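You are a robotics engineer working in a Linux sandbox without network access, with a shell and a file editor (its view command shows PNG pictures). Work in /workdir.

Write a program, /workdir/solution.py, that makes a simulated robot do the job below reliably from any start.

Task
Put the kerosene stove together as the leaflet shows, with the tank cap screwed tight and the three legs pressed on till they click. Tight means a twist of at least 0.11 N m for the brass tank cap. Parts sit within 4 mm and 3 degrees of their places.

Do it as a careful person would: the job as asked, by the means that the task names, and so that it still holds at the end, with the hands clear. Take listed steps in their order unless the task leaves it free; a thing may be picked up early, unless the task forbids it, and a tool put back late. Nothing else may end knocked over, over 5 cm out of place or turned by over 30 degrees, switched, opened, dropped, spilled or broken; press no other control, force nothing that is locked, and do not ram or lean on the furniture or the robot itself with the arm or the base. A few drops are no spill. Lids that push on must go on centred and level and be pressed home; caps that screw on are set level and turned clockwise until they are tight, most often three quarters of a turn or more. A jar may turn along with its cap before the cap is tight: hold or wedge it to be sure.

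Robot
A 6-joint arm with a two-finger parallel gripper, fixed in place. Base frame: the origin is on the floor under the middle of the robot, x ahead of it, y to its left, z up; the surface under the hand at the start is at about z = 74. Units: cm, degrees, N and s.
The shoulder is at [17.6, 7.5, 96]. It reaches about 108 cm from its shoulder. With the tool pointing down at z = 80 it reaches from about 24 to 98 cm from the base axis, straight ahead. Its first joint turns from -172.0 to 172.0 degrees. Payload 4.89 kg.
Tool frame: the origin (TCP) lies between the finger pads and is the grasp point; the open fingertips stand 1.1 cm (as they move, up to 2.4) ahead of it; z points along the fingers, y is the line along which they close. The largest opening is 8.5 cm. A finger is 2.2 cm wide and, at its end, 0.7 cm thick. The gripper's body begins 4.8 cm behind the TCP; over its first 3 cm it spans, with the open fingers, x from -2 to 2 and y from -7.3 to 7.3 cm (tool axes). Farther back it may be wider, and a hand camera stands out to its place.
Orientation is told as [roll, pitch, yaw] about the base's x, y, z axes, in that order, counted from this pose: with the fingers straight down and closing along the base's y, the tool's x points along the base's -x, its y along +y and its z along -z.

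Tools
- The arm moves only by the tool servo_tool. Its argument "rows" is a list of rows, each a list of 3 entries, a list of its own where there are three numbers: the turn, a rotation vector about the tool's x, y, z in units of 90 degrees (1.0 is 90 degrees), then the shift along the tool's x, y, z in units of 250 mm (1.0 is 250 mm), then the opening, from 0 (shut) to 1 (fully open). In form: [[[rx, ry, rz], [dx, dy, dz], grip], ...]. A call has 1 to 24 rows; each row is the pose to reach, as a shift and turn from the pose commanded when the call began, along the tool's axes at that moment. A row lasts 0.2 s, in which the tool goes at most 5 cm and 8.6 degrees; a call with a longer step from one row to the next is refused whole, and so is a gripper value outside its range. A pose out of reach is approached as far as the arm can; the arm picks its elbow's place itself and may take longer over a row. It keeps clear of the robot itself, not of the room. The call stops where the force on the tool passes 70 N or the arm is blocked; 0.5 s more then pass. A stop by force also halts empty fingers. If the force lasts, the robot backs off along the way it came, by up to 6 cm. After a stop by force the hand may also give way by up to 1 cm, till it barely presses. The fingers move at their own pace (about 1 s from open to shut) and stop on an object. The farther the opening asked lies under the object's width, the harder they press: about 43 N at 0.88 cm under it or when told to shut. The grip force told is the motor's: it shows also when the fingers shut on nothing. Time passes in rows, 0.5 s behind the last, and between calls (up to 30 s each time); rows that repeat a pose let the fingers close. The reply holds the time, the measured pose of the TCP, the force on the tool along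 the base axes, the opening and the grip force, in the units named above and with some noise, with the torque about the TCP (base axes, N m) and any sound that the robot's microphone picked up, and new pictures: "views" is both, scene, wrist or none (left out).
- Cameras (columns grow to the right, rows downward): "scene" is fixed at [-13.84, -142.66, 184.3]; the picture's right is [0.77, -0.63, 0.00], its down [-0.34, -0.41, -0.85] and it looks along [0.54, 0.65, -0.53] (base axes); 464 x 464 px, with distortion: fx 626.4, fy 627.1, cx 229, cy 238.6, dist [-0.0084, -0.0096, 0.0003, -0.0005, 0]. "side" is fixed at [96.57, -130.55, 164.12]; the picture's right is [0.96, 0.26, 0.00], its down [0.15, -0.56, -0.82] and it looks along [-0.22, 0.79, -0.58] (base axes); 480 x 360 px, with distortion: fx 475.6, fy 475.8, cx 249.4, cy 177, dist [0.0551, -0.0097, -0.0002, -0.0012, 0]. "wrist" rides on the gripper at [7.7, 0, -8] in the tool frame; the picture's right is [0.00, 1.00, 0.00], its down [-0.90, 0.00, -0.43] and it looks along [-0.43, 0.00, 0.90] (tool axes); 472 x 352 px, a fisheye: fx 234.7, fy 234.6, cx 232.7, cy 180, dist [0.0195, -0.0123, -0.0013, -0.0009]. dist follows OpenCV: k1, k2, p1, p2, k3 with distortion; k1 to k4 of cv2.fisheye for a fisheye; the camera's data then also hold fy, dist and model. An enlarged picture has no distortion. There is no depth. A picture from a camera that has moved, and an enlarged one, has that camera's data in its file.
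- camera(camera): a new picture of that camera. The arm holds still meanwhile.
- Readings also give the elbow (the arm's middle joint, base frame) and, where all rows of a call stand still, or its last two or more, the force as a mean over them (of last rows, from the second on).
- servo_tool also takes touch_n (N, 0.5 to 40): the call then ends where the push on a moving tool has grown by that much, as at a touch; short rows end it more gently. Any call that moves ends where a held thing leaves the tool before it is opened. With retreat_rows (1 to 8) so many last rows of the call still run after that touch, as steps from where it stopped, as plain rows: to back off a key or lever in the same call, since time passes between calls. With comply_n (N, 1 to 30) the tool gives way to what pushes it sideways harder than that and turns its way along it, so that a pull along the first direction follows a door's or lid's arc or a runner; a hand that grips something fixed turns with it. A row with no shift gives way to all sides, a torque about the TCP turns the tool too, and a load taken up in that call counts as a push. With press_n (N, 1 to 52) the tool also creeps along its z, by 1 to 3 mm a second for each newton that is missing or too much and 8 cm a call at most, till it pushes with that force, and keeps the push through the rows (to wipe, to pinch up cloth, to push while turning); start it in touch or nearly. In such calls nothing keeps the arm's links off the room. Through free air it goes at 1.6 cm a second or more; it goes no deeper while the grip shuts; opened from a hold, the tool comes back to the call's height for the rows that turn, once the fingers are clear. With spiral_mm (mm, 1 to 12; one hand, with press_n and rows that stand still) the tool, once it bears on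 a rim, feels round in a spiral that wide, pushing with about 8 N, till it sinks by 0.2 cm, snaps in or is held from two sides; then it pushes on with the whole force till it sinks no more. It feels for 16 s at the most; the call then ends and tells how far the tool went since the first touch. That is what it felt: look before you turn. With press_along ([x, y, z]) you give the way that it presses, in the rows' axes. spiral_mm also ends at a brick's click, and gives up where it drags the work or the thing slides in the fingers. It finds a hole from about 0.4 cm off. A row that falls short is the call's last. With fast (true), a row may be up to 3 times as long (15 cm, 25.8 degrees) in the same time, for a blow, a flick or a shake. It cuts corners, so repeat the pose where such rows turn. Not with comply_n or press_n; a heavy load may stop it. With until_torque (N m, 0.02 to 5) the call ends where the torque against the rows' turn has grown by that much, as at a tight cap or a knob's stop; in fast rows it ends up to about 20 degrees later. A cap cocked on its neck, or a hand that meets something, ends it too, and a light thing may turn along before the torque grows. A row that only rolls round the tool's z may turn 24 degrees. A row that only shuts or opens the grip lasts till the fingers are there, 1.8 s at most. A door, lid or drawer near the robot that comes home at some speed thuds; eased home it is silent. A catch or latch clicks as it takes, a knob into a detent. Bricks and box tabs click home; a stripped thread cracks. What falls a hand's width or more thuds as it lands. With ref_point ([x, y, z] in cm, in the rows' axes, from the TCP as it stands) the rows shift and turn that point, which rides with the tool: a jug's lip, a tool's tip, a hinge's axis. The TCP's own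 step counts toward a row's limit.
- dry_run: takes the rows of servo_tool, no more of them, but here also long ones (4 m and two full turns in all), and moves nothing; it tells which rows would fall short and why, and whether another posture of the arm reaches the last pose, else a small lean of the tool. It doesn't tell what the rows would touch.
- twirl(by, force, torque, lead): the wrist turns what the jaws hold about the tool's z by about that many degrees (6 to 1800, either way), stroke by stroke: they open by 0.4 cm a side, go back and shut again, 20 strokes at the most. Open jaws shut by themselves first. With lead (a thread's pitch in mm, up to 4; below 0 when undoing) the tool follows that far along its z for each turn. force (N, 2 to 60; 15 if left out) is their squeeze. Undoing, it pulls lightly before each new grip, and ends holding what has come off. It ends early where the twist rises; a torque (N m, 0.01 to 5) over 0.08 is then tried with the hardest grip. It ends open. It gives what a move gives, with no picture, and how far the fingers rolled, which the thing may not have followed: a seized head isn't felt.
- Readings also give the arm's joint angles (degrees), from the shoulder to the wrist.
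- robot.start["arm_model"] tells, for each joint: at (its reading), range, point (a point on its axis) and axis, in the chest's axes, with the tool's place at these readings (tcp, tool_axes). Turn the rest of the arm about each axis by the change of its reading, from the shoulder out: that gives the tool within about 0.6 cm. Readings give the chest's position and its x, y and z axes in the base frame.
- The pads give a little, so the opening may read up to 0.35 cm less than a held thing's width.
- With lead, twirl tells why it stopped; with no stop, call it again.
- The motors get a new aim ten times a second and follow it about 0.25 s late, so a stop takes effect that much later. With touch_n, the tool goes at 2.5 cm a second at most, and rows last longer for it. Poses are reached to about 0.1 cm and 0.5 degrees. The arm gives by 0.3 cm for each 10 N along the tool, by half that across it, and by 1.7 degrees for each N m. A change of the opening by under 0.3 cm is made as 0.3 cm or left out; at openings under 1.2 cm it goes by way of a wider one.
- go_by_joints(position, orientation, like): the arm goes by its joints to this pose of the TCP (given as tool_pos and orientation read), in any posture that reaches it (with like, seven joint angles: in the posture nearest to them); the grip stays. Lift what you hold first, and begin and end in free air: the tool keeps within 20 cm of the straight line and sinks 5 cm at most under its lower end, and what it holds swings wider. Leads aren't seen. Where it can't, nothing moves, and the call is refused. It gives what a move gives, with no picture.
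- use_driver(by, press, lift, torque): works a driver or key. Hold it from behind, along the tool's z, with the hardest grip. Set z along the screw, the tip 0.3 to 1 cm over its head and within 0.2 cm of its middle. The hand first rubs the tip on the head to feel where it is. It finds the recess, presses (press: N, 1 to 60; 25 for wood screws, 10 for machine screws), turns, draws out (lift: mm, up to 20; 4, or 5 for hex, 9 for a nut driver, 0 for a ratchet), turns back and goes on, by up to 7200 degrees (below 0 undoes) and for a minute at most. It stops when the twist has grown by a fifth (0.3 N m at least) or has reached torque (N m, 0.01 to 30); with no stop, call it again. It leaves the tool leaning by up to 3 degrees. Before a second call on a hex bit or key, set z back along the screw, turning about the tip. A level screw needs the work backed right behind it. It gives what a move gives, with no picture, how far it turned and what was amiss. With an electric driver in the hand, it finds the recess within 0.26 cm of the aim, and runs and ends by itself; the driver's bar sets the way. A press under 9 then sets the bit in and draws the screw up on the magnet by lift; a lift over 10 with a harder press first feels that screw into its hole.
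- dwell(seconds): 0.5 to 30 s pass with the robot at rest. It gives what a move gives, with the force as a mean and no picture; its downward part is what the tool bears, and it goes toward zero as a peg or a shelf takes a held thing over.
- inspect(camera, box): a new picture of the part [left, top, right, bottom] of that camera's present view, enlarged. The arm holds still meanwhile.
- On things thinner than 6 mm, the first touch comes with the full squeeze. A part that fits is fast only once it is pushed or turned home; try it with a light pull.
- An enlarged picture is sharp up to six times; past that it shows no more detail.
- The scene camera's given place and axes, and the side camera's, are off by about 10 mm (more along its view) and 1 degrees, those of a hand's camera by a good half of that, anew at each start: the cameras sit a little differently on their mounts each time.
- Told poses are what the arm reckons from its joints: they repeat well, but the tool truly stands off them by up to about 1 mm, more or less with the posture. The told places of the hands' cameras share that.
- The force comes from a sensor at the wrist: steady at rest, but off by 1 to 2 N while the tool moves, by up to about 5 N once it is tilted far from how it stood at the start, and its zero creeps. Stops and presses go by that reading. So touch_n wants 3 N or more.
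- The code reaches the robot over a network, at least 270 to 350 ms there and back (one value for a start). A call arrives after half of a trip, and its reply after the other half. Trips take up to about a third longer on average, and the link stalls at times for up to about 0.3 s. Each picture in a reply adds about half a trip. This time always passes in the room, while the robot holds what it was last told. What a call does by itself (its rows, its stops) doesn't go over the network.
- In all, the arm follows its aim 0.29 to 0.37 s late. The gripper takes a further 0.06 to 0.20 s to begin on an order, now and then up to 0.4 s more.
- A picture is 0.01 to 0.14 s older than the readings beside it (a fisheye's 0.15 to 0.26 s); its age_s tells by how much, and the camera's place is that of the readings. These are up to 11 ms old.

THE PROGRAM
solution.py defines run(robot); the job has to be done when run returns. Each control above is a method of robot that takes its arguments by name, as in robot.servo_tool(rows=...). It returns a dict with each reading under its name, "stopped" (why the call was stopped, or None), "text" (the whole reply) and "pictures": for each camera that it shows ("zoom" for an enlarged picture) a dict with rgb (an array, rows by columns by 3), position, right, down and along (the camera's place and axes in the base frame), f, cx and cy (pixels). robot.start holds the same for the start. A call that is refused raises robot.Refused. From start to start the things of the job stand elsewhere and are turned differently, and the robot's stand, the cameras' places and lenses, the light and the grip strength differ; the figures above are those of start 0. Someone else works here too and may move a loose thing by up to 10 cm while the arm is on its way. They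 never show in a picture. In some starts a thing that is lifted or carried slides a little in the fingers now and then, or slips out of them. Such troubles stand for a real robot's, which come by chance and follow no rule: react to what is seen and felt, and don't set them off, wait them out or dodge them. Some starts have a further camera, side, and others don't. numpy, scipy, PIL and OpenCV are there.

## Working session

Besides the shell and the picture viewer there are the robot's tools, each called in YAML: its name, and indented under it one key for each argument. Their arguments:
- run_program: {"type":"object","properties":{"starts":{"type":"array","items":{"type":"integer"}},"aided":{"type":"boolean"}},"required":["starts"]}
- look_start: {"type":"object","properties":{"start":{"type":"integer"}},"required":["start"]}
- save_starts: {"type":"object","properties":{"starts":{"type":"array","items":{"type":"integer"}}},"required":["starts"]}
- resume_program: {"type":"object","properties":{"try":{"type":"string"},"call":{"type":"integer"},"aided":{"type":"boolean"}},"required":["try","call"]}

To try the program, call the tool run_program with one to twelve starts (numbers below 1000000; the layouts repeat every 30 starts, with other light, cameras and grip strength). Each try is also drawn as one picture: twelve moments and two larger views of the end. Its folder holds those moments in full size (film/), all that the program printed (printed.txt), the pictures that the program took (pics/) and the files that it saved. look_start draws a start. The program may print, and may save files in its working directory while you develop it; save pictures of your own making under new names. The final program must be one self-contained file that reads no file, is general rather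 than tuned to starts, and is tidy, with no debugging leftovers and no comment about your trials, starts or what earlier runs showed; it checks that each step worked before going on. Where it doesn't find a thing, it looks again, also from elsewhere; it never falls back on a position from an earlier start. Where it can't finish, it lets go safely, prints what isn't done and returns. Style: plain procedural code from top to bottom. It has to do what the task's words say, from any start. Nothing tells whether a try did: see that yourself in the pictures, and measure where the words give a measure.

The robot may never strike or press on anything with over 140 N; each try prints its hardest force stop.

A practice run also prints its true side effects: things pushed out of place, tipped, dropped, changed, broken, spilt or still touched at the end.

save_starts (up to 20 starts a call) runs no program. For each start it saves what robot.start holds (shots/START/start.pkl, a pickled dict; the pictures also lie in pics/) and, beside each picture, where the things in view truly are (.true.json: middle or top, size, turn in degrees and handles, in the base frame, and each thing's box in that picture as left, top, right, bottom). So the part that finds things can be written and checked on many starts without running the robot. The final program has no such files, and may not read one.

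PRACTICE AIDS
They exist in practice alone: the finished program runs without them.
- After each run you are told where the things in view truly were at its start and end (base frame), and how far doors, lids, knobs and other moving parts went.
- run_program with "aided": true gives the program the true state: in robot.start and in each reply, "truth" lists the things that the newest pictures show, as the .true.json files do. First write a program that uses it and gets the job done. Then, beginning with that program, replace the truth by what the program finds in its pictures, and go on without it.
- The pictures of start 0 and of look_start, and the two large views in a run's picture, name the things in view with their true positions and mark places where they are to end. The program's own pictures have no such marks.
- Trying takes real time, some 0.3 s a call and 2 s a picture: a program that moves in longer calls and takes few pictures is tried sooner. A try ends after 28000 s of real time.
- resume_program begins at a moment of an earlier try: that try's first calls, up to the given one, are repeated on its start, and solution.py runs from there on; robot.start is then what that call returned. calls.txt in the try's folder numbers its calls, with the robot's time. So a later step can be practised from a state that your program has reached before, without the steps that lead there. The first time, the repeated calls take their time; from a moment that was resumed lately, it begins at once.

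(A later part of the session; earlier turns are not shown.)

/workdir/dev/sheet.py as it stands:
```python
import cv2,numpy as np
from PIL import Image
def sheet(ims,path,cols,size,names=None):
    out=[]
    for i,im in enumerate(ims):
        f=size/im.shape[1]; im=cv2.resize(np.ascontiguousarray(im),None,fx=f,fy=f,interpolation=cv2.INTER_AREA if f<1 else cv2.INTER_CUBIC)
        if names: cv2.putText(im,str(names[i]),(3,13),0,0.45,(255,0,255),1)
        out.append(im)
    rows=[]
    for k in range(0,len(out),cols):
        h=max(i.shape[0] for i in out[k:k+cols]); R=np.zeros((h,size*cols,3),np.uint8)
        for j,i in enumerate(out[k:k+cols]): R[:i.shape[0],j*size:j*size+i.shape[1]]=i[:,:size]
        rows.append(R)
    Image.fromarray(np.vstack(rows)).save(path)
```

```bash
cd /workdir/dev && sed -n 900,1220p core.py
```

```text
    raise Unfinished('not found: ' + ', '.join(missing))


def confirm(thing, view, spread):
    """Measures a thing where it is thought to be. If it is not there, its pose stays and False is returned."""
    pose = thing.pos, thing.axes
    found = fit([thing], [view], spread)
    if found > 0.45 or found > (0.12 if is_fallen_leg(thing) else 0.3) and has_its_colour(thing, [view]):
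        return True
    thing.pos, thing.axes = pose
    return False


def examine(guess):
    """Looks closely, from the two sides that are least in the way, at where a part seems to be."""
    middle, views, close_views = middle_of(guess), [], []

    def hindrance(turn):
        eye = middle + 25 * UP - 7 * heading(bearing(middle) + turn)
        return abs(turn) / 1000 + sum(hidden(corners_of(guess), eye, other, -0.03).mean() for other in stove())

    for turn in sorted((0, 65, -65, 125, -125), key=hindrance)[:2]:
        views.append(look_at(middle, turn, 26))
        close_views.append(look_closer(views[-1], middle, 10) if guess.kind == 'leg' else views[-1])
    thing = best_pose(guess, views, close_views)
    thing.support = support([thing], close_views) * has_its_colour(thing, views)
    return thing


def best_match(guesses):
    """The guess that is borne out best by a close look, or None."""
    found = []
    for guess in guesses:
        least, plenty = (0.2, 0.3) if guess.kind == 'leg' else (0.38, 0.5)
        found.append(examine(guess))
        if found[-1].support > plenty:
            break
    return max((match for match in found if match.support > least), key=lambda match: match.support, default=None)


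def looks_for(thing):
    """Pictures in which to look for a thing, with the middle and the reach of the search: ever wider."""
    place = np.r_[middle_of(thing)[:2], TABLE + 2]
    views = [look_at(place)]
    yield views, place, (14, 14)
    yield views + [look_at(place, turn) for turn in (70, -70)], place, (22, 22)
    for turn in (0, 70):
        yield survey(turn), TABLE_MIDDLE, TABLE_REACH


def locate(name):
    """Finds a loose part afresh. One that has been handled already may have fallen over."""
    thing = state.things['board' if name in state.pegged else name]
    for views, middle, reach in looks_for(thing):
        found = thing.name not in state.handled and search(thing.name, views, middle, reach)
        if not found and len(views) > 1 and thing.handling:
            state.handled.add(name)
            found = best_match(likely_poses(thing, views, middle, reach))
        if found:
            remember(found)
            return state.things[name]
    raise Unfinished(f'the {name} is not to be found')


def follow_stove(view, spread=(0.15, 0.15, 0, 0, 0, 0.6)):
    """Measures the stove again in this picture. If it is not there any more, looks for it and returns False."""
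    parts = stove()
    if fit(parts, [view], spread) > 0.45 or fit(parts, [view], [0.6, 0.6, 0, 0, 0, 3]) > 0.27:
        return True
    top = max((part for part in parts if part.model.radius > 3), key=lambda part: part.pos[2] + part.model.height)
    for turn in (0, 70, -70):
        view = look_at(top.pos, turn, 36)
        known, state.things = state.things, {}
        places = likely_places(top.name, top.model, [view], top.pos, (15, 15))
        state.things = known
        for place in places[:1]:
            shift_things(parts, place - top.pos)
            fit(parts, [view], [0.4, 0.4, 0, 0, 0, 0])
            scan_yaw(parts, [view], 360)
            if fit(parts, [view], [0.3, 0.3, 0, 0, 0, 2]) > 0.35:
                return False
    raise Unfinished('the stove is not to be found')


# ---------------------------------------------------------------- picking up

def clearance(pos, axes, opening, things):
    """The least distance from the hand, on its last way in, to the table and to these things."""
    balls = hand_balls(opening)
    centres = np.vstack([pos + (balls[:, :3] - back * UP) @ axes.T for back in (0, 3, 6)])
    radii = np.tile(balls[:, 3], 3)
    least = (centres[:, 2] - TABLE - radii)[radii > 1.5].min()
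    for other in things:
        local, bulk = ((centres - other.pos) @ other.axes)[:, None], other.model.bulk
        beside = np.maximum(np.linalg.norm(local[..., :2] - bulk[:, 4:], axis=2) - bulk[:, 1], 0)
        above = np.maximum(np.maximum(local[..., 2] - bulk[:, 3], bulk[:, 2] - local[..., 2]), 0)
        least = min(least, (np.hypot(beside, above).min(1) - radii).min())
        if other.name == 'tank':
            # The leaflet slopes up behind the tank.
            x, y, z = (centres - other.pos).T
            least = min(least, (np.maximum(0.81 * (17 - x) + 0.59 * z, np.abs(y) - 26) - radii).min())
    return least


def room_cost(pos, axes, opening, things):
    """Low for poses that are upright and clear of things."""
    room = clearance(pos, axes, opening, things)
    return 3 * length(lean_of(-axes[:, 2])) + 40 * (3 - min(room, 3)) - 300 * min(room, 0)


def pose_cost(pos, axes, opening, name):
    """Low for poses that are well within reach, upright and clear of the things other than the named one."""
    twist = abs(yaw_and_lean(pos, axes)[0] - bearing(pos) + 12)
    if twist > 150 or axes[2, 2] > -0.47:
        return 1e4
    overreach = max(0, stretch(pos, axes) - LONGEST_STRETCH, stretch(pos + 4 * UP, axes) - LONGEST_STRETCH)
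    cramp = max(0, 30 - length((pos - 24.2 * axes[:, 2] - SHOULDER)[:2]))
    return 0.3 * twist + 100 * overreach + 30 * cramp + room_cost(pos, axes, opening, others(name))


def resting_axes(thing, turn):
    """How a thing is put down while the tool has these axes in its frame: upright, or else on its edge or its side."""
    lean = lean_of(-turn[:, 2])
    if length(lean) < 56:
        return np.eye(3)
    return rot(-(length(lean) - 55 if thing.kind in OVERTURNED else 90) * lean / length(lean))


def pinches(thing, heights, leans):
    """TCP and tool axes, in the thing's frame, of grips all round it, each leaning about its closing line."""
    grip = thing.handling
    upward = np.degrees(np.arctan2(thing.axes[2, 1], thing.axes[2, 0])) * (tilt_of(thing) > 1)
    angles = {'pan support': range(45, 360, 90), 'top ring': range(5, 360, 10)}.get(thing.kind)
    for angle in angles or upward + np.arange(0, 360, 15):
        for side in (1, -1) if grip.wall else (1,):
            yaw = angle + 90 * side * bool(grip.wall)
            hides_a_hole = thing.kind == 'top ring' and wrap(angle, 120) != 5 * side
            for lean in leans:
                axes = tool_axes(yaw, lean * heading(yaw + 90))
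                for height in heights:
                    pinch = grip.wall * heading(angle) + (height + 0.6 + 0.7 * abs(np.sin(np.radians(lean)))) * UP
                    yield pinch - (fingertip(grip.width) - 0.6) * axes[:, 2], axes, 25 * hides_a_hole + 80 * bool(lean)


def upright_grasps(thing):
    """Ways to take a standing thing: (TCP and tool axes in its frame, opening on the way in, extra cost)."""
    grip = thing.handling
    opening = grip.release if thing.pos[2] > TABLE + 3 else grip.approach
    for pos, axes, extra in pinches(thing, [grip.tip], (0, 10, -10, 20, -20, 30, -30, 45, -45)):
        yield pos, axes, opening, extra
    if thing.kind in ('wide sleeve', 'jacket'):
        # A far sleeve is pinched by its near wall with the hand leaning outward, and swings into line with the fingers.
        outward = bearing(thing.pos) - yaw_of(thing.axes)
        rim = thing.model.height * UP - grip.wall * heading(outward)
        for lean in range(4, 62, 2):
            for side in (1, -1):
                axes = tool_axes(outward + 90 * side, -lean * heading(outward + 90))
                depth = thing.model.height - grip.tip + 0.6 * np.sin(np.radians(lean))
                yield rim - (fingertip(grip.width) - depth) * axes[:, 2], axes, opening + 4 * np.tan(np.radians(lean)), 0


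def fallen_grasps(thing):
    """Ways to take a thing that leans or lies, such that the hand can then put it down more upright."""
    grip, ground = thing.handling, corners_of(thing)[:, 2].min()
    heights = (grip.tip, 10.7, 5.5, 2.5) if thing.kind == 'leg' else (grip.tip,)
    slant = 0.1 if thing.model.radius < 2 or grip is OVERTURNED.get(thing.kind) else 0.4
    tips = np.array([(x, 0, fingertip(grip.width)) for x in (-1.1, 1.1)])
    for pos, axes, extra in pinches(thing, heights, np.arange(-grip.steepest, grip.steepest + 1, 7.5)):
        _, closing, pointing = thing.axes[2] @ axes
        if pointing > -0.47 or abs(closing) > slant:
            continue
        lowest = thing.pos[2] + ((pos + tips @ axes.T) @ thing.axes[2]).min()
        pos = pos + max(ground + 0.15 - lowest, 0) * thing.axes[2]
        rest = resting_axes(thing, axes)
        foot = (TABLE - corners_of(new_thing(thing.name, (0, 0, 0), rest))[:, 2].min()) * UP
        extra += room_cost(foot + rest @ pos, rest @ axes, grip.release, []) + 700 * (1 - rest[2, 2])
        extra += 8 * abs((pos + 1.8 * axes[:, 2])[2] - grip.tip) * (thing.kind == 'leg')
        yield pos, axes, grip.approach, extra
        yield pos, axes, min(grip.width + 1.2, FULL_OPENING), extra + 50


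def choose_grasp(thing):
    """The thing, seen from the end that suits best, and the TCP, tool axes and opening with which to take it."""
    tilt, random = tilt_of(thing), np.random.default_rng(state.failures[thing.name])
    if tilt > 100:
        thing.handling = OVERTURNED.get(thing.kind, thing.handling)
    ends = [thing, upended(thing)] if thing.kind in SLEEVES and tilt > 45 else [thing]
    options = [(end, *grasp) for end in ends for grasp in (fallen_grasps if tilt > 8 else upright_grasps)(end)]
    costs = np.array([pose_cost(end.pos + end.axes @ pos, end.axes @ axes, opening, end.name) + extra
                      for end, pos, axes, opening, extra in options])
    if not options or costs.min() > (1850 if tilt > 8 else 820):
        raise Unfinished(f'the {thing.name} cannot be reached')
    # After repeated failures other grasps get their turn.
    variety = 25 * max(state.failures[thing.name] - 3, 0) * random.uniform(size=len(costs))
    return options[np.argmin(costs + variety)][:4]


def hold(offset, turn):
    """Notes how the held thing sits in the tool's frame."""
    state.in_hand = offset, turn
    note(state.reply)


def measure_held(views, spread):
    """Measures how the held thing sits in the fingers."""
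    thing = state.held
    if thing.kind == 'leg':
        spread = np.multiply(spread, [1, 0.4, 1, 0.2, 0.4, 0])
    found = fit([thing], views, spread, state.pos + 1.5 * state.axes[:, 2], state.axes)
    state.in_hand = state.axes.T @ (thing.pos - state.pos), state.axes.T @ thing.axes
    return found


def follow_held(view):
    """Measures the held thing again, allowing for a slide or a swing in the fingers."""
    check_hold()
    thing, (offset, turn) = state.held, state.in_hand
    near, far = [0.15, 0.1, 0.5, 1.5, 1.5, 1], [0.4, 0.2, 0.8, 4, 6, 3]
    guesses = [(0, 0, near), (0, 0, far)]
    if thing.kind != 'leg':
        guesses += [(swing, slide, far) for swing in sorted(range(-90, 91, 15), key=abs) for slide in (0, 2)]
    best, best_hold = 0.05 if thing.kind == 'leg' else 0.15, None
    for index, (swing, slide, spread) in enumerate(guesses):
        hold((1.5 + slide) * UP + rot([0, swing, 0]) @ (offset - 1.5 * UP), rot([0, swing, 0]) @ turn)
        found = measure_held([view], spread)
        if found > max(best + 0.1, 0.4 * (index > 1)):
            best, best_hold = found, state.in_hand
        if index and best > 0.42:
            break
    hold(*(best_hold or (offset, turn)))
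    if not best_hold or length(lean_of(-state.in_hand[1][:, 2])) > 8:
        raise Retry(f'the {thing.name} does not sit square in the fingers')
    if thing.kind == 'top ring':
        scan_yaw([thing], [view], thing.model.period)
        measure_held([view], [0.05, 0.05, 0.1, 0.5, 0.5, 0.3])
        fit([thing], [view], [0, 0, 0, 0, 0, 1.5], frame=thing.axes)
        hold(state.axes.T @ (thing.pos - state.pos), state.axes.T @ thing.axes)


def pick_up(thing):
    thing, offset, turn, opening = choose_grasp(thing)
    remember(thing)
    name, fallen = thing.name, tilt_of(thing) > 8
    pos, axes = thing.pos + thing.axes @ offset, thing.axes @ turn
    back = -axes[:, 2]
    way = UP if fallen else back
    travel(pos + 5 * back + way * max(0, (safe_height() - pos[2] - 5 * back[2]) / way[2]), axes, opening)
    for distance in (5, 0):
        bumped = move(pos + distance * back, axes, step=1.5 if distance else 0.5, touch_n=5)
        if (bumped and length(state.pos - pos) > 0.6) or not confirm(thing, look(), [0.25, 0.25, 0, 0, 0, 1.5]):
            move(state.aim + 5 * (way if distance else back), step=1.5)
            raise Retry(f'the {name} is no longer where it was seen')
        if distance:
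            pos = thing.pos + thing.axes @ offset
            axes = thing.axes @ turn if thing.kind in ('top ring', 'pan support') else axes
    set_opening(0)
    state.handled.add(name)
    if not -min(0.5, 0.6 * thing.handling.width) < state.reply['opening'] - thing.handling.width < 0.5:
        set_opening(opening)
        move(state.aim + 5 * back, step=1.5)
        raise Retry(f'the fingers did not close on the {name}')
    # The pads bring the part square to themselves, and its wall or its middle between them.
    closing, pinch, upright = state.axes[:, 1], state.pos + 1.5 * state.axes[:, 2], thing.axes[:, 2]
    shift_things([thing], 0, rot(lean_of(upright - upright @ closing * closing, upright)), pinch)
    beside = (thing.pos - pinch) @ closing
    shift_things([thing], (np.sign(beside) * thing.handling.wall - beside) * closing)
    state.held = thing
    hold(state.axes.T @ (thing.pos - state.pos), state.axes.T @ thing.axes)
    state.pegged.pop(name, None)
    if move(state.aim + 3 * UP, step=0.75, touch_n=12):
        move(pos, step=0.5, touch_n=15)
        let_go()
        raise Retry(f'the {name} is stuck')
    follow_held(look())
    return thing


# ---------------------------------------------------------------- putting down

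def hand_pose_for(pos, axes):
    """The tool's pose that gives the held thing this pose."""
    offset, turn = state.in_hand
    return pos - axes @ turn.T @ offset, axes @ turn.T


def level_axes(tool_yaw, yaw=None):
    """Axes for the held thing that set it level with the tool near tool_yaw, and at yaw if its turn matters."""
    axes = tool_axes(tool_yaw) @ state.in_hand[1]
    own = yaw_of(rot(-lean_of(axes[:, 2])) @ axes)
    return spin(own if yaw is None else own + wrap(yaw - own, state.held.model.period))


def table_spots():
    """Places between those where the parts stood, and thus safely on the table."""
    return [(2 * a + b) / 3 for a in state.homes for b in state.homes]


def load_pillars(axes):
    """Cylinders (x, y, radius, bottom), counted from the TCP, that cover the hand and the held thing."""
    offset, turn = state.in_hand
    balls = hand_balls(state.reply['opening'])
    middles = balls[:, :3] @ axes.T
    held = pillars(Record(model=state.held.model, pos=axes @ offset, axes=axes @ turn))
    return np.vstack([np.c_[middles[:, :2], balls[:, 3], middles[:, 2] - balls[:, 3]], held[:, :4]])


def carry(pos, axes):
    """Takes the held thing towards a pose of the hand, low over free table, so that it can't fall far or on anything."""
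    shares = np.linspace(0, 1, 41)
    first, last = yaw_and_lean(state.aim, state.aim_axes), yaw_and_lean(pos, axes)
    angles = first + shares[:, None] * (last - first)
    all_axes = [tool_axes(row[0], row[1:]) for row in angles]
    load = np.array([load_pillars(some) for some in all_axes])[:, :, None]
    fixed = np.vstack([pillars(other) for other in others(state.held.name)])
    # The thing must clear obstacles even if it slides down as far as the fingers still touch it.
    own = slice(-len(state.held.model.bulk), None)
    margins = np.zeros((load.shape[1], 1))
    margins[own] = max(state.held.model.height - state.held.handling.tip - 1.5, 0)

    def route(via):
        corners = np.array([state.aim, via, pos])[:, :2]
```

```bash
cd /workdir/dev && sed -n 1220,1520p core.py
```

```text
        corners = np.array([state.aim, via, pos])[:, :2]
        marks = np.r_[0, np.cumsum(np.linalg.norm(np.diff(corners, axis=0), axis=1) + 1e-6)]
        way = np.transpose([np.interp(shares * marks[-1], marks, column) for column in corners.T])
        gaps = np.linalg.norm(way[:, None, None] + load[..., :2] - fixed[:, :2], axis=3) - load[..., 2] - fixed[:, 2]
        heights = (np.where(gaps < 3, fixed[:, 4] + margins, TABLE) - load[..., 3]).max((1, 2)) + 2.5
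        heights[[0, -1]] = np.maximum(heights[[0, -1]], (state.aim[2], pos[2]))
        heights = ndimage.maximum_filter1d(heights, 3)
        heights = (heights - 2 * marks[-1] * np.abs(shares[:, None] - shares)).max(1)
        fall = heights + load[:, -1, 0, 3] - TABLE + 20 * (gaps[:, own] < 0).any((1, 2))
        stations = np.c_[way, heights, angles]
        overreach = max(stretch(stations[i, :3], all_axes[i]) for i in range(2, 41, 5)) - LONGEST_STRETCH
        return (fall.mean() + 5) * marks[-1] + 500 * max(overreach, 0), stations

    _, stations = min(map(route, [pos, *table_spots()]), key=lambda option: option[0])
    if follow(stations, step=2.5):
        move(state.aim + 4 * UP, step=1.5)
        raise Retry('the arm was stopped on its way')


def bring(pos, axes):
    """Brings the held thing exactly to a pose close by."""
    for attempt in range(3):
        turn = axes @ state.held.axes.T if attempt == 0 else np.eye(3)
        shift = pos - (state.pos + turn @ (state.held.pos - state.pos))
        if attempt and length(shift[:2]) < 0.04:
            return
        if move(state.aim + shift, turn @ state.aim_axes, step=0.5, turn=2, touch_n=6):
            return


def lower_till_touch(height):
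    """Lowers the held thing till it bears on something, its foot at most a little under this height. False if nothing
    was felt.
    """
    above = state.held.pos[2] - height
    if above > 2.5 and move(state.aim - (above - 2) * UP, step=1.5, touch_n=4):
        return True
    return bool(move(state.aim - (state.held.pos[2] - height + 0.8) * UP, step=0.2, touch_n=3.5))


def let_go():
    thing, state.held = state.held, None
    move(state.aim + 0.12 * UP)
    set_opening(thing.handling.release)
    move(state.aim - thing.handling.retreat * state.aim_axes[:, 2], step=2.5)


def put_on_table():
    """Puts the held thing on a free spot of the table, as upright as the hand can turn it and easy to take again."""
    thing, turn = state.held, state.in_hand[1].T
    rest, lean = resting_axes(thing, turn), lean_of(-turn[:, 2])
    model_pose = new_thing(thing.name, (0, 0, 0), rest)
    corners = corners_of(model_pose)
    foot = -np.r_[middle_of(model_pose)[:2], corners[:, 2].min()]
    size = np.linalg.norm((corners + foot)[:, :2], axis=1).max()
    taken = np.vstack([pillars(other) for other in others(thing.name)])
    spots = [spot for spot in table_spots() if 36 < length((spot - SHOULDER)[:2]) < 80]
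    options = []
    for spot in spots:
        room = (np.linalg.norm(taken[:, :2] - spot[:2], axis=1) - taken[:, 2]).min() - size
        for yaw in range(0, 360, 30) if room > 1 else ():
            pose = np.r_[spot[:2], TABLE] + spin(yaw) @ foot, spin(yaw) @ rest
            pos, axes = hand_pose_for(*pose)
            next_axes = pose[1] @ rot(-lean if rest[2, 2] > 0.5 else lean * (45 / length(lean) - 1)) @ turn
            hand_poses = (pos, axes), (pos - thing.handling.retreat * axes[:, 2], axes), (pos, next_axes)
            cost = sum(pose_cost(*hand_pose, thing.handling.release, thing.name) for hand_pose in hand_poses)
            options.append((cost - 25 * min(room, 9) + 1.5 * length(spot - thing.pos), pose))
    if not options:
        raise Unfinished(f'there is no room to put the {thing.name} down')
    pos, axes = min(options, key=lambda option: option[0])[1]
    carry(*hand_pose_for(pos, axes))
    if not lower_till_touch(pos[2]):
        move(state.aim - 1.5 * UP, step=0.2, touch_n=3.5)
    let_go()
    thing.pos, thing.axes = np.r_[thing.pos[:2], pos[2]], axes
    return thing


# ---------------------------------------------------------------- fitting the parts

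def seat_of(thing):
    """Where a part belongs: its foot, its yaw (None if that is free) and a yaw of the tool that suits the place."""
    tank = state.things['tank']
    yaw, tool_yaw, place = yaw_of(tank.axes), 0, (0, 0)
    if thing.name == 'cap':
        place = NECK
    if thing.name in LEGS:
        place, tool_yaw = STUDS[LEGS.index(thing.name)], yaw + (50, -60, 60)[LEGS.index(thing.name)]
    pos = tank.pos + tank.axes @ np.r_[place, thing.handling.seat]
    carrier = state.things.get({'spreader': 'narrow sleeve', 'pan support': 'top ring'}.get(thing.name))
    if carrier:
        pos[:2] += 0.7 * (carrier.pos - pos)[:2]
    return pos, yaw if thing.name in ('top ring', 'pan support') else None, tool_yaw


def goal_of(thing, height, twist=0.0):
    pos, yaw, tool_yaw = seat_of(thing)
    return pos + height * UP, level_axes(tool_yaw, yaw) @ spin(twist)


def line_up(thing):
    """Measures the held part and the stove in one picture. False if the stove had to be looked for."""
    view = look()
    follow_held(view)
    if not follow_stove(view, [0.15, 0.15, 0, 0, 0, 0 if thing.name in ORDER[-2:] else 0.6]):
        return False
    if thing.kind in ('cap', 'leg') and thing.pos[2] < seat_of(thing)[0][2] + thing.handling.lead + 1:
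        views = [view, look_closer(view, thing.pos - UP, 4.5)]
        measure_held(views, [0.08, 0.08, 0.15, 0.7, 0.7, 0])
        fit(stove(), views[1:], [0.06, 0.06, 0, 0, 0, 0])
    return True


def gap_over_seat(thing):
    follow_held(look())
    return thing.pos[2] - seat_of(thing)[0][2]


def set_on_seat(thing):
    """Carries the held part to the stove and lowers it onto its seat."""
    lead, slack = thing.handling.lead, thing.handling.slack
    for _ in range(3):
        carry(*hand_pose_for(*goal_of(thing, lead)))
        if line_up(thing):
            break
    for twist in (0, 0, 1.2, -1.2):
        pos, axes = goal_of(thing, lead)
        if abs(thing.pos[2] - pos[2]) > 1 or twist:
            bring(np.r_[pos[:2], max(thing.pos[2], pos[2])], axes)
            move(state.aim + (pos[2] - thing.pos[2]) * UP, step=1.5, touch_n=4)
            if not line_up(thing):
                break
        bring(*goal_of(thing, 2.0, twist))
        felt = lower_till_touch(seat_of(thing)[0][2])
        gap = gap_over_seat(thing)
        if thing.kind in ('cap', 'leg') and slack < gap < 2:
            move(wait=3, press_n=6, spiral_mm=3)
            gap = gap_over_seat(thing)
        if felt and gap < slack:
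            return
        move(state.aim + lead * UP, step=1)
    raise Retry(f'the {thing.name} does not go down onto its seat')


def screw_tight():
    """Turns the cap clockwise till the twist is well over what counts as tight."""
    first = yaw_and_lean(state.aim, state.aim_axes)[0]
    early = move(axes=spin(-120 - first) @ state.aim_axes, turn=15, press_n=4, until_torque=0.17)
    rolled = first - yaw_and_lean(state.pos, state.axes)[0]
    cap, state.held = state.held, None
    stopped = early
    for _ in range(4):
        if stopped:
            break
        reply = note(state.robot.twirl(by=400, force=30, torque=0.17, lead=2))
        rolled, stopped = rolled + abs(reply['fingers rolled']), reply['stopped']
    tight = 'torque' in str(stopped) and rolled > 270
    if not tight:
        note(state.robot.twirl(by=-min(rolled + 30, 1200), force=30, lead=-2))
    aim_at_present_pose()
    set_opening(cap.handling.release)
    move(state.aim + 7 * UP, step=2.5)
    # The tank may have turned a little about the cap, which stayed under the hand.
    neck = np.r_[state.pos[:2], seat_of(cap)[0][2]]
    shift_things(stove(), neck - seat_of(cap)[0])
    fit(stove(), [look()], [0.15, 0.15, 0, 0, 0, 4], neck)
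    cap.pos, cap.axes = seat_of(cap)[0] - 0.45 * tight * UP, np.eye(3)
    if not tight:
        raise Retry('the cap did not run down its thread')


def press_till_click():
    for force in (12, 22, 32, 42, 50):
        if not state.clicked:
            move(wait=4, press_n=force)
    if not state.clicked:
        move(state.aim + 4 * UP, step=0.5)
        raise Retry(f'the {state.held.name} did not click')
    leg = state.held
    let_go()
    leg.pos, leg.axes = seat_of(leg)[0] - 0.1 * UP, np.eye(3)


def is_in_place(thing, views):
    """Measures a part that was let go on the stove, and tells whether it sits where it belongs."""
    seat, yaw, _ = seat_of(thing)
    seat[2] -= {'cap': 0.45, 'leg': 0.1}.get(thing.kind, 0)
    level = np.r_[thing.pos[:2], seat[2]], spin(yaw_of(thing.axes))
    thing.pos, thing.axes = level
    loose = fit([thing], views, [0.4, 0.4, 0.6, 3, 3, 1.5])
    loose_pose = thing.pos, thing.axes
    thing.pos, thing.axes = level
    seated = fit([thing], views, [0.15, 0.15, 0, 0, 0, 1])
    if seated < 0.3 or loose > seated + 0.12:
        thing.pos, thing.axes = loose_pose
    if max(seated, loose) < 0.3:
        return False
    turned = 0 if yaw is None else abs(wrap(yaw_of(thing.axes) - yaw, thing.model.period))
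    tank = state.things['tank']
    aside = length((thing.pos - (seat if thing.kind in ('cap', 'leg') else tank.pos))[:2])
    if aside > 0.38 or abs(thing.pos[2] - seat[2]) > 0.38 or tilt_of(thing) > 3 or turned > 2.8:
        return False
    if thing.kind in ('cap', 'leg'):
        thing.pos, thing.axes = seat, tank.axes
    return True


def views_of_stove(turns=(0, 60)):
    """Two pictures of the stove from above; its pose is measured afresh in them."""
    top = max(part.pos[2] + part.model.height for part in stove())
    views = []
    for turn in turns:
        view = look_at(np.r_[state.things['tank'].pos[:2], top - 2], turn, 26, 15)
        views = views + [view] if follow_stove(view) else [look()]
    if not state.things['top ring'].fitted:
        fit([part for part in stove() if part.kind in ('tank', 'cap', 'leg')], views, [0.1, 0.1, 0, 0, 0, 0.5])
    return views


def review_stove():
    """Looks at the stove again. Loose parts that are seen out of place from all sides have to be fitted anew."""
    covers = {'narrow sleeve': 'spreader', 'wide sleeve': 'top ring', 'jacket': 'top ring'}
    astray = [part for part in stove() if part.kind not in ('tank', 'cap', 'leg')
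              and not (part.name in covers and state.things[covers[part.name]].fitted)]
    for turns in ((0, 60), (-60, 120)):
        views = views_of_stove(turns)
        astray = [part for part in astray if len(outline(part, views[0], clear_mask(views[0]))[0]) > 60
                  and not is_in_place(part, views)]
        if not astray:
            return
    for part in astray:
        part.fitted = False
    raise Retry('out of place: ' + ', '.join(part.name for part in astray))


def fit_part(name):
    """One try at a part: picks it up, seats it, fastens it and checks it."""
    thing = state.held and best_match([put_on_table()]) or locate(name)
    remember(thing)
    if name in state.handled and length((thing.pos - state.things['tank'].pos)[:2]) < 20 or state.failures[name] % 3 == 2:
        review_stove()
    thing = pick_up(thing)
    state.clicked = False
    set_on_seat(thing)
    if name == 'cap':
        screw_tight()
    elif name in LEGS:
        press_till_click()
    else:
        let_go()
        view = look()
        if not (follow_stove(view) and is_in_place(thing, [view])) and not is_in_place(thing, views_of_stove()):
            raise Retry(f'the {name} does not sit in its place')
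    thing.fitted = True


def still_to_fit():
    return [name for name in ORDER if name not in state.things or not state.things[name].fitted]


def assemble():
    find_everything()
    while still_to_fit():
        name = still_to_fit()[0]
        try:
            fit_part(name)
            print(f'Fitted the {name}.')
            if name in (LEGS[-1], ORDER[-1]):
                review_stove()
        except Retry as trouble:
            print(f'Again: {trouble}.')
            state.failures[name] += 1
            if state.failures[name] > 9:
                raise Unfinished(f'the {name} could not be fitted') from trouble
            if state.failures[name] > 1 and name not in state.pegged:
                state.handled.add(name)


def withdraw():
    """Puts down whatever is still held and takes the hand clear."""
    if state.held:
        put_on_table()
    travel(state.aim, state.aim_axes, FULL_OPENING)


def run(robot):
    vars(state).update(robot=robot, things={}, pegged=dict(zip(LEGS, PEGS)), homes=[], handled=set(), held=None,
                       in_hand=None, clicked=False, failures=dict.fromkeys(ORDER, 0), mount=np.zeros(6),
                       opening=FULL_OPENING)
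    note(robot.start)
    aim_at_present_pose()
    try:
        assemble()
        print('The stove is put together.')
    except (Unfinished, Retry, robot.Refused) as trouble:
        print(f'Stopped: {trouble}. Not done:', ', '.join(still_to_fit()))
    try:
        withdraw()
    except (Unfinished, Retry, robot.Refused) as trouble:
        print(f'The hand could not be taken clear: {trouble}.')
```

```bash
cd /workdir/dev && cat ovl.py o1.py mk.sh wrap.py sh.py; ls ../runs | tail -30; ls ../shots
```

```text
import sys,pickle,numpy as np,cv2
sys.argv,args=sys.argv[:1],sys.argv[1:]
src=open('/workdir/dev/tsurvey.py').read().split("if __name__")[0]; exec(src)
def setup(l):
    vars(state).update(things={},pegged={},mount=l['mount'],held=None,handled=set(ORDER),failures=dict.fromkeys(ORDER,0))
    for n,(p,a,f) in l['things'].items():
        state.things[n]=new_thing(n,p,a); state.things[n].fitted=f
def draw(l,things,centre=None,half=60,size=440,dots=True):
    v=load(l); im=l['cam']['rgb']
    c=project(v,np.array(centre)) if centre is not None else np.array(im.shape[1::-1])/2
    if centre is None: half=im.shape[1]/2
    k=size/2/half
    M=np.array([[k,0,size/2-k*c[0]],[0,k,size/2-k*c[1]]])
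    o=cv2.warpAffine(im,M,(size,size),flags=cv2.INTER_CUBIC)
    for t in things if dots else []:
        for p in project(v,outline(t,v,clear_mask(v))[0]) if len(outline(t,v,clear_mask(v))[0]) else []:
            cv2.circle(o,tuple(np.round(M@[*p,1]).astype(int)),1,(255,0,255),-1)
    return o
def grid(ims,cols,path='/workdir/dev/t.png'):
    ims=list(ims)
    while len(ims)%cols: ims.append(ims[0]*0)
    cv2.imwrite(path,np.vstack([np.hstack(ims[i:i+cols]) for i in range(0,len(ims),cols)])[...,::-1])
exec(open('/workdir/dev/ovl.py').read())
ims=[]
for r,idx in (('040_start114',(1,2,5,6)),('040_start116',(1,2,5,6))):
  L=pickle.load(open(f'/workdir/runs/{r}/log.pkl','rb'))
  u=[u for l in L[:6] for u in l['truth'] if 'leaflet' in u['name']][0]
  for i in idx:
    setup(L[i]); state.mount=L[20]['mount']
    MODELS['leaflet']=model(boxes=[([0,0,0],[0.1,21,16.2])],bulk=[(0,1,0,1)],period=0,colour=None,skin=[],rims=[])
    t=new_thing('leaflet',u['centre'],spin(u['yaw']+90)@rot([0,35.5,0]))
    ims.append(draw(L[i],[t],None,110,380,dots=True)[48:-48])
grid(ims,4)
#!/bin/bash
# usage: mk.sh [python expression giving the parts to drop]
cd /workdir/dev
if [ -z "$1" ]; then cat core.py wrap.py > ../solution.py; else (cat core.py wrap.py; echo "PICK = lambda: $1"; cat inject.py) > ../solution.py; fi
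python3 -c "import ast;ast.parse(open('/workdir/solution.py').read())"


# ======== DEV WRAPPER
import pickle, time, traceback, sys
np.set_printoptions(suppress=True, legacy='1.25', precision=2)
LOG = []; TXT = []
NAME={'stove tank':'tank','brass tank cap':'cap','narrow flame sleeve':'narrow sleeve','flame spreader':'spreader','wide flame sleeve':'wide sleeve','heat jacket':'jacket','peg board':'board','stove leg':'leg','stove top ring':'top ring','pan support':'pan support'}
def say(*a): TXT.append(f"{state.reply['time']:6.1f} " + ' '.join(map(str, a)))
_print = print
def print(*a): say('##', *a); _print(f"{state.reply['time']:.0f}", *a) if not str(a[0]).startswith('Fitted') else None
_make_view = make_view
def make_view(p):
    v = _make_view(p); v.n = len(LOG)
    LOG.append(dict(cam=p, pos=state.pos, axes=state.axes, opening=state.reply['opening'], truth=getattr(state, 'truth', None), time=state.reply['time'], mount=state.mount.copy(), held=state.held and state.held.name,
        tag=' '.join(f.name for f in traceback.extract_stack()[-4:-2]), things={n: (t.pos.copy(), t.axes.copy(), t.fitted) for n, t in state.things.items()}))
    return v
def terr(t):
    c = [u for u in getattr(state, 'truth', []) if NAME.get(u['name']) == t.kind]
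    if not c: return ''
    u = min(c, key=lambda u: length(t.pos[:2] - u['centre'][:2])); h = {'tank': 10.2, 'cap': 1.5, 'spreader': 2.2, 'leg': 14.4, 'board': 2.8, 'pan support': 3.2}.get(t.kind, t.model.height)
    return f"err {t.pos + t.axes[:, 2] * h / 2 - u['centre']} true tilt {u['tilt']}"
_fit = fit
def fit(things, views, spread, *a, **k):
    p = things[0].pos; s = _fit(things, views, spread, *a, **k); t = things[0]
    if sys._getframe(2).f_code.co_name not in ('best_fit', 'best_pose'): say(f"  fit {sys._getframe(1).f_code.co_name} {t.name}+{len(things)-1} v{[v.n for v in views]} s={s:.2f} pos={t.pos} d={t.pos-p} tilt={tilt_of(t):.1f} yaw={yaw_of(t.axes):.1f}", terr(t), state.mount if 'mount_spread' in k else '')
    return s
_move = follow
def follow(*a, **k):
    try: return _move(*a, **k)
    finally:
        r = state.reply
        if sys._getframe(1).f_code.co_name == 'carry': say('  carry', *[np.round(x, 0) for x in a[0][::5, :3]])
        if r['stopped'] or r.get('heard') or 'press_n' in k or k.get('wait'): say(f"  move {[f.name for f in traceback.extract_stack() if f.name not in ('follow', 'move')][-1]} p={r['tool_pos']} o={r['orientation']} F={r['contact_force']} w={r['opening']} {r.get('heard') or ''} {str(r['stopped'])[:60]}")
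def traced(name):
    f = globals()[name]
    def g(*a, **k):
        r = f(*a, **k); out = getattr(r, 'name', r)
        if name == 'choose_grasp': out = (r[1], yaw_and_lean(r[0].pos, r[0].axes @ r[2]), r[3], round(tilt_of(r[0])))
        if name in ('examine', 'best_match') and r: out = (r.name, r.pos, round(tilt_of(r)), round(r.support, 2), terr(r))
        if name == 'likely_poses': out = [(middle_of(x), round(tilt_of(x))) for x in r]
        say(name, [x if isinstance(x, str) else getattr(x, 'name', '') for x in a], '->', out); return r
    globals()[name] = g
for _n in ('search', 'gap_over_seat', 'is_in_place', 'choose_grasp', 'put_on_table', 'screw_tight', 'examine', 'best_match', 'likely_poses', 'review_stove'): traced(_n)
_run = run
def run(robot):
    t0 = time.process_time()
    class Spy:
        start = robot.start; Refused = robot.Refused
        def __getattr__(self, n):
            def f(**k):
                r = getattr(robot, n)(**k)
                if r.get('truth'): state.truth = r['truth']
                if n == 'twirl': say('  twirl', k['by'], r.get('fingers rolled'), r['stopped'], r.get('heard'))
                return r
            return f
    try: _run(Spy())
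    finally:
        _print('cpu', round(time.process_time() - t0), 'pics', len(LOG))
        pickle.dump(LOG, open('log.pkl', 'wb')); open('trace.txt', 'w').write('\n'.join(TXT))
import pickle,sys
sys.path.insert(0,'/workdir/dev')
from sheet import sheet
ims=[];names=[]
for r in sys.argv[1].split(','):
    L=pickle.load(open(f'/workdir/runs/{r}/log.pkl','rb'))
    for i in eval(sys.argv[2]): ims.append(L[i]['cam']['rgb']); names.append(f"{r[-2:]} {i} {L[i]['tag']}")
print([(i,l['tag']) for i,l in enumerate(L)] if len(sys.argv)>5 else '')
sheet(ims,'/workdir/dev/t.png',int(sys.argv[3]),int(sys.argv[4]),names)
036_start110
037_start106
037_start108
037_start112
038_start114
038_start115
038_start116
038_start117
038_start118
038_start119
038_start120
038_start121
038_start122
038_start123
038_start124
038_start125
039_start126
039_start127
039_start128
039_start129
039_start130
039_start131
039_start25805
039_start314159
039_start4712
039_start602214
039_start777777
039_start90210
040_start114
040_start116
0
1
10
11
12
13
14
15
16
17
18
19
2
20
21
22
23
24
25
26
27
28
29
3
4
5
6
7
8
9
```

```bash
cd /workdir/dev && python3 sh.py 040_start114,040_start116 "[1,2,3,5,6,8]" 4 400; cat tsurvey.py | head -40; grep -h "carry" ../runs/040_start114/trace.txt ../runs/040_start116/trace.txt | head -30
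```

```text
import sys,glob,pickle,numpy as np
exec(open('/workdir/dev/core.py').read()); np.set_printoptions(suppress=True,precision=2,legacy='1.25')
NAME={'stove tank':'tank','brass tank cap':'cap','narrow flame sleeve':'narrow sleeve','flame spreader':'spreader','wide flame sleeve':'wide sleeve','heat jacket':'jacket','peg board':'board','stove leg':'leg','stove top ring':'top ring','pan support':'pan support'}
def load(l):
    state.pos,state.axes,state.reply=l['pos'],l['axes'],{'opening':l['opening']}
    return make_view(l['cam'])
if __name__=='__main__':
  _fit=fit; ALL=[]
  def fit(things,views,spread,*a,**k):
    s=_fit(things,views,spread,*a,**k)
    if spread[5]==3: ALL.append((things[0].name,round(s,2),things[0].pos[:2].round(0)))
    return s
  _cs=colour_share; SH={}
  def colour_share(p,v,c,n):
    r=_cs(p,v,c,n)
    if c=='table': SH.setdefault(n[0].name,[]).append(round(float(r),2))
    return r
  for r in sys.argv[1:]:
    L=pickle.load(open(r+'/log.pkl','rb')); l=L[11]
    vars(state).update(things={},pegged=dict(zip(LEGS,PEGS)),mount=l['mount'],held=None)
    p,a,_=l['things']['tank']; state.things['tank']=new_thing('tank',p,a)
    views=[load(x) for x in L[:6]]; truth={NAME.get(t['name']):t for x in L[:6] for t in (x['truth'] or [])}
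    out=[]; ALL.clear(); SH.clear()
    for name in ['top ring', 'jacket', 'board', 'pan support', 'narrow sleeve', 'wide sleeve', 'cap', 'spreader']:
        t=search(name,views)
        if t: remember(t)
        e=length(t.pos[:2]-truth[name]['centre'][:2]) if t and name in truth else -1
        out.append(f"{name[:4]} {t and round(t.support,2)}"+(f' ERR {e:.1f}' if not 0<=e<0.5 else '')+f" {[a[1] for a in ALL if a[0]==name and (not t or length(a[2]-t.pos[:2])>2)] or ''}")
    print(r[-11:],' '.join(out)); print('      ',{k[:4]:v for k,v in SH.items() if min(v)<0.85})
  87.0   carry [ 41. -11.  80.] [ 43. -12.  79.] [ 45. -13.  79.] [ 47. -13.  79.] [ 49. -14.  82.] [ 51. -15.  86.] [ 52. -15.  86.] [ 54. -16.  88.] [ 56. -17.  89.]
 192.1   carry [ 51. -46.  82.] [ 53. -42.  81.] [ 55. -38.  81.] [ 56. -34.  82.] [ 58. -30.  88.] [ 60. -26.  93.] [ 62. -22.  93.] [ 64. -18.  93.] [ 66. -14.  93.]
 233.3   carry [ 36. -23.  80.] [ 40. -22.  80.] [ 44. -21.  80.] [ 48. -20.  86.] [ 51. -18.  88.] [ 55. -17.  94.] [ 59. -16.  96.] [ 62. -15.  96.] [ 66. -14.  96.]
 273.8   carry [ 43. -68.  86.] [ 43. -61.  86.] [ 44. -54.  86.] [ 47. -48.  86.] [ 51. -42.  86.] [ 54. -36.  90.] [ 58. -30.  99.] [ 62. -24. 103.] [ 66. -19. 103.]
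 321.0   carry [ 77. -60.  88.] [ 78. -55.  90.] [ 79. -49.  91.] [ 79. -43.  91.] [ 80. -37.  91.] [ 78. -32.  94.] [ 74. -28. 105.] [ 70. -24. 105.] [ 66. -20. 105.]
 367.5   carry [55.  8. 93.] [59.  6. 93.] [63.  4. 91.] [67.  2. 96.] [71.  0. 96.] [75. -2. 96.] [78. -4. 96.] [77. -8. 96.] [ 77. -12.  98.]
 415.5   carry [56. 13. 93.] [56. 11. 93.] [57.  9. 93.] [57.  6. 93.] [58.  4. 93.] [58.  2. 94.] [59. -1. 96.] [59. -3. 97.] [60. -5. 99.]
 463.3   carry [56. 19. 93.] [54. 12. 93.] [52.  4. 93.] [50. -3. 87.] [ 48. -10.  87.] [ 46. -18.  87.] [ 47. -23.  87.] [ 54. -23.  96.] [ 62. -24.  96.]
 541.8   carry [75. 20. 80.] [74. 15. 81.] [72. 10. 81.] [71.  5. 90.] [70. -0. 99.] [68. -5. 99.] [ 67. -10.  99.] [ 65. -15.  99.] [ 64. -20.  99.]
 582.4   carry [ 72. -43.  90.] [ 71. -39.  98.] [ 70. -35.  99.] [ 70. -32. 100.] [ 69. -28. 100.] [ 68. -25. 100.] [ 68. -21. 100.] [ 67. -17. 100.] [ 66. -14. 100.]
  89.6   carry [65. 46. 80.] [65. 40. 85.] [66. 34. 87.] [66. 28. 87.] [66. 22. 85.] [66. 16. 85.] [65. 10. 87.] [65.  4. 89.] [65. -2. 89.]
 201.3   carry [ 57. -36.  82.] [ 60. -32.  81.] [ 62. -27.  81.] [ 64. -23.  81.] [ 66. -18.  88.] [ 68. -14.  91.] [ 71. -10.  93.] [73. -5. 93.] [75. -1. 93.]
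 241.6   carry [52. -1. 80.] [55. -1. 84.] [58. -1. 88.] [60. -1. 88.] [63. -1. 93.] [66. -1. 96.] [69. -1. 96.] [72. -1. 96.] [75. -1. 96.]
 279.6   carry [ 50. -51.  86.] [ 53. -45.  86.] [ 56. -40.  86.] [ 59. -34.  86.] [ 62. -28.  86.] [ 65. -23.  90.] [ 68. -17. 102.] [ 72. -11. 103.] [ 75.  -6. 103.]
 326.6   carry [ 92. -44.  88.] [ 92. -38.  87.] [ 92. -33.  90.] [ 92. -27.  91.] [ 93. -21.  91.] [ 89. -17.  94.] [ 84. -14. 105.] [ 80. -10. 105.] [ 75.  -7. 105.]
 373.4   carry [56. 19. 93.] [61. 18. 93.] [67. 17. 87.] [72. 16. 89.] [77. 15. 96.] [83. 14. 94.] [84.  9. 96.] [85.  3. 99.] [86. -2. 99.]
 442.0   carry [57. 25. 93.] [59. 23. 93.] [60. 21. 93.] [62. 19. 93.] [64. 17. 91.] [65. 15. 93.] [67. 13. 99.] [ 69.  11. 100.] [ 71.   9. 100.]
 494.5   carry [59. 30. 93.] [59. 24. 93.] [59. 18. 93.] [59. 12. 93.] [59.  6. 89.] [59.  0. 96.] [60. -6. 93.] [63. -9. 96.] [ 69. -10.  96.]
 554.9   carry [81. 39. 80.] [83. 35. 80.] [83. 31. 88.] [81. 27. 97.] [80. 22. 99.] [78. 18. 99.] [76. 14. 99.] [75. 10. 99.] [73.  6. 99.]
 594.9   carry [ 82. -24.  99.] [ 82. -21.  99.] [ 81. -18. 100.] [ 80. -15. 100.] [ 79. -12. 100.] [ 78. -10. 100.] [ 77.  -7. 100.] [ 76.  -4. 100.] [ 75.  -1. 100.]
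```

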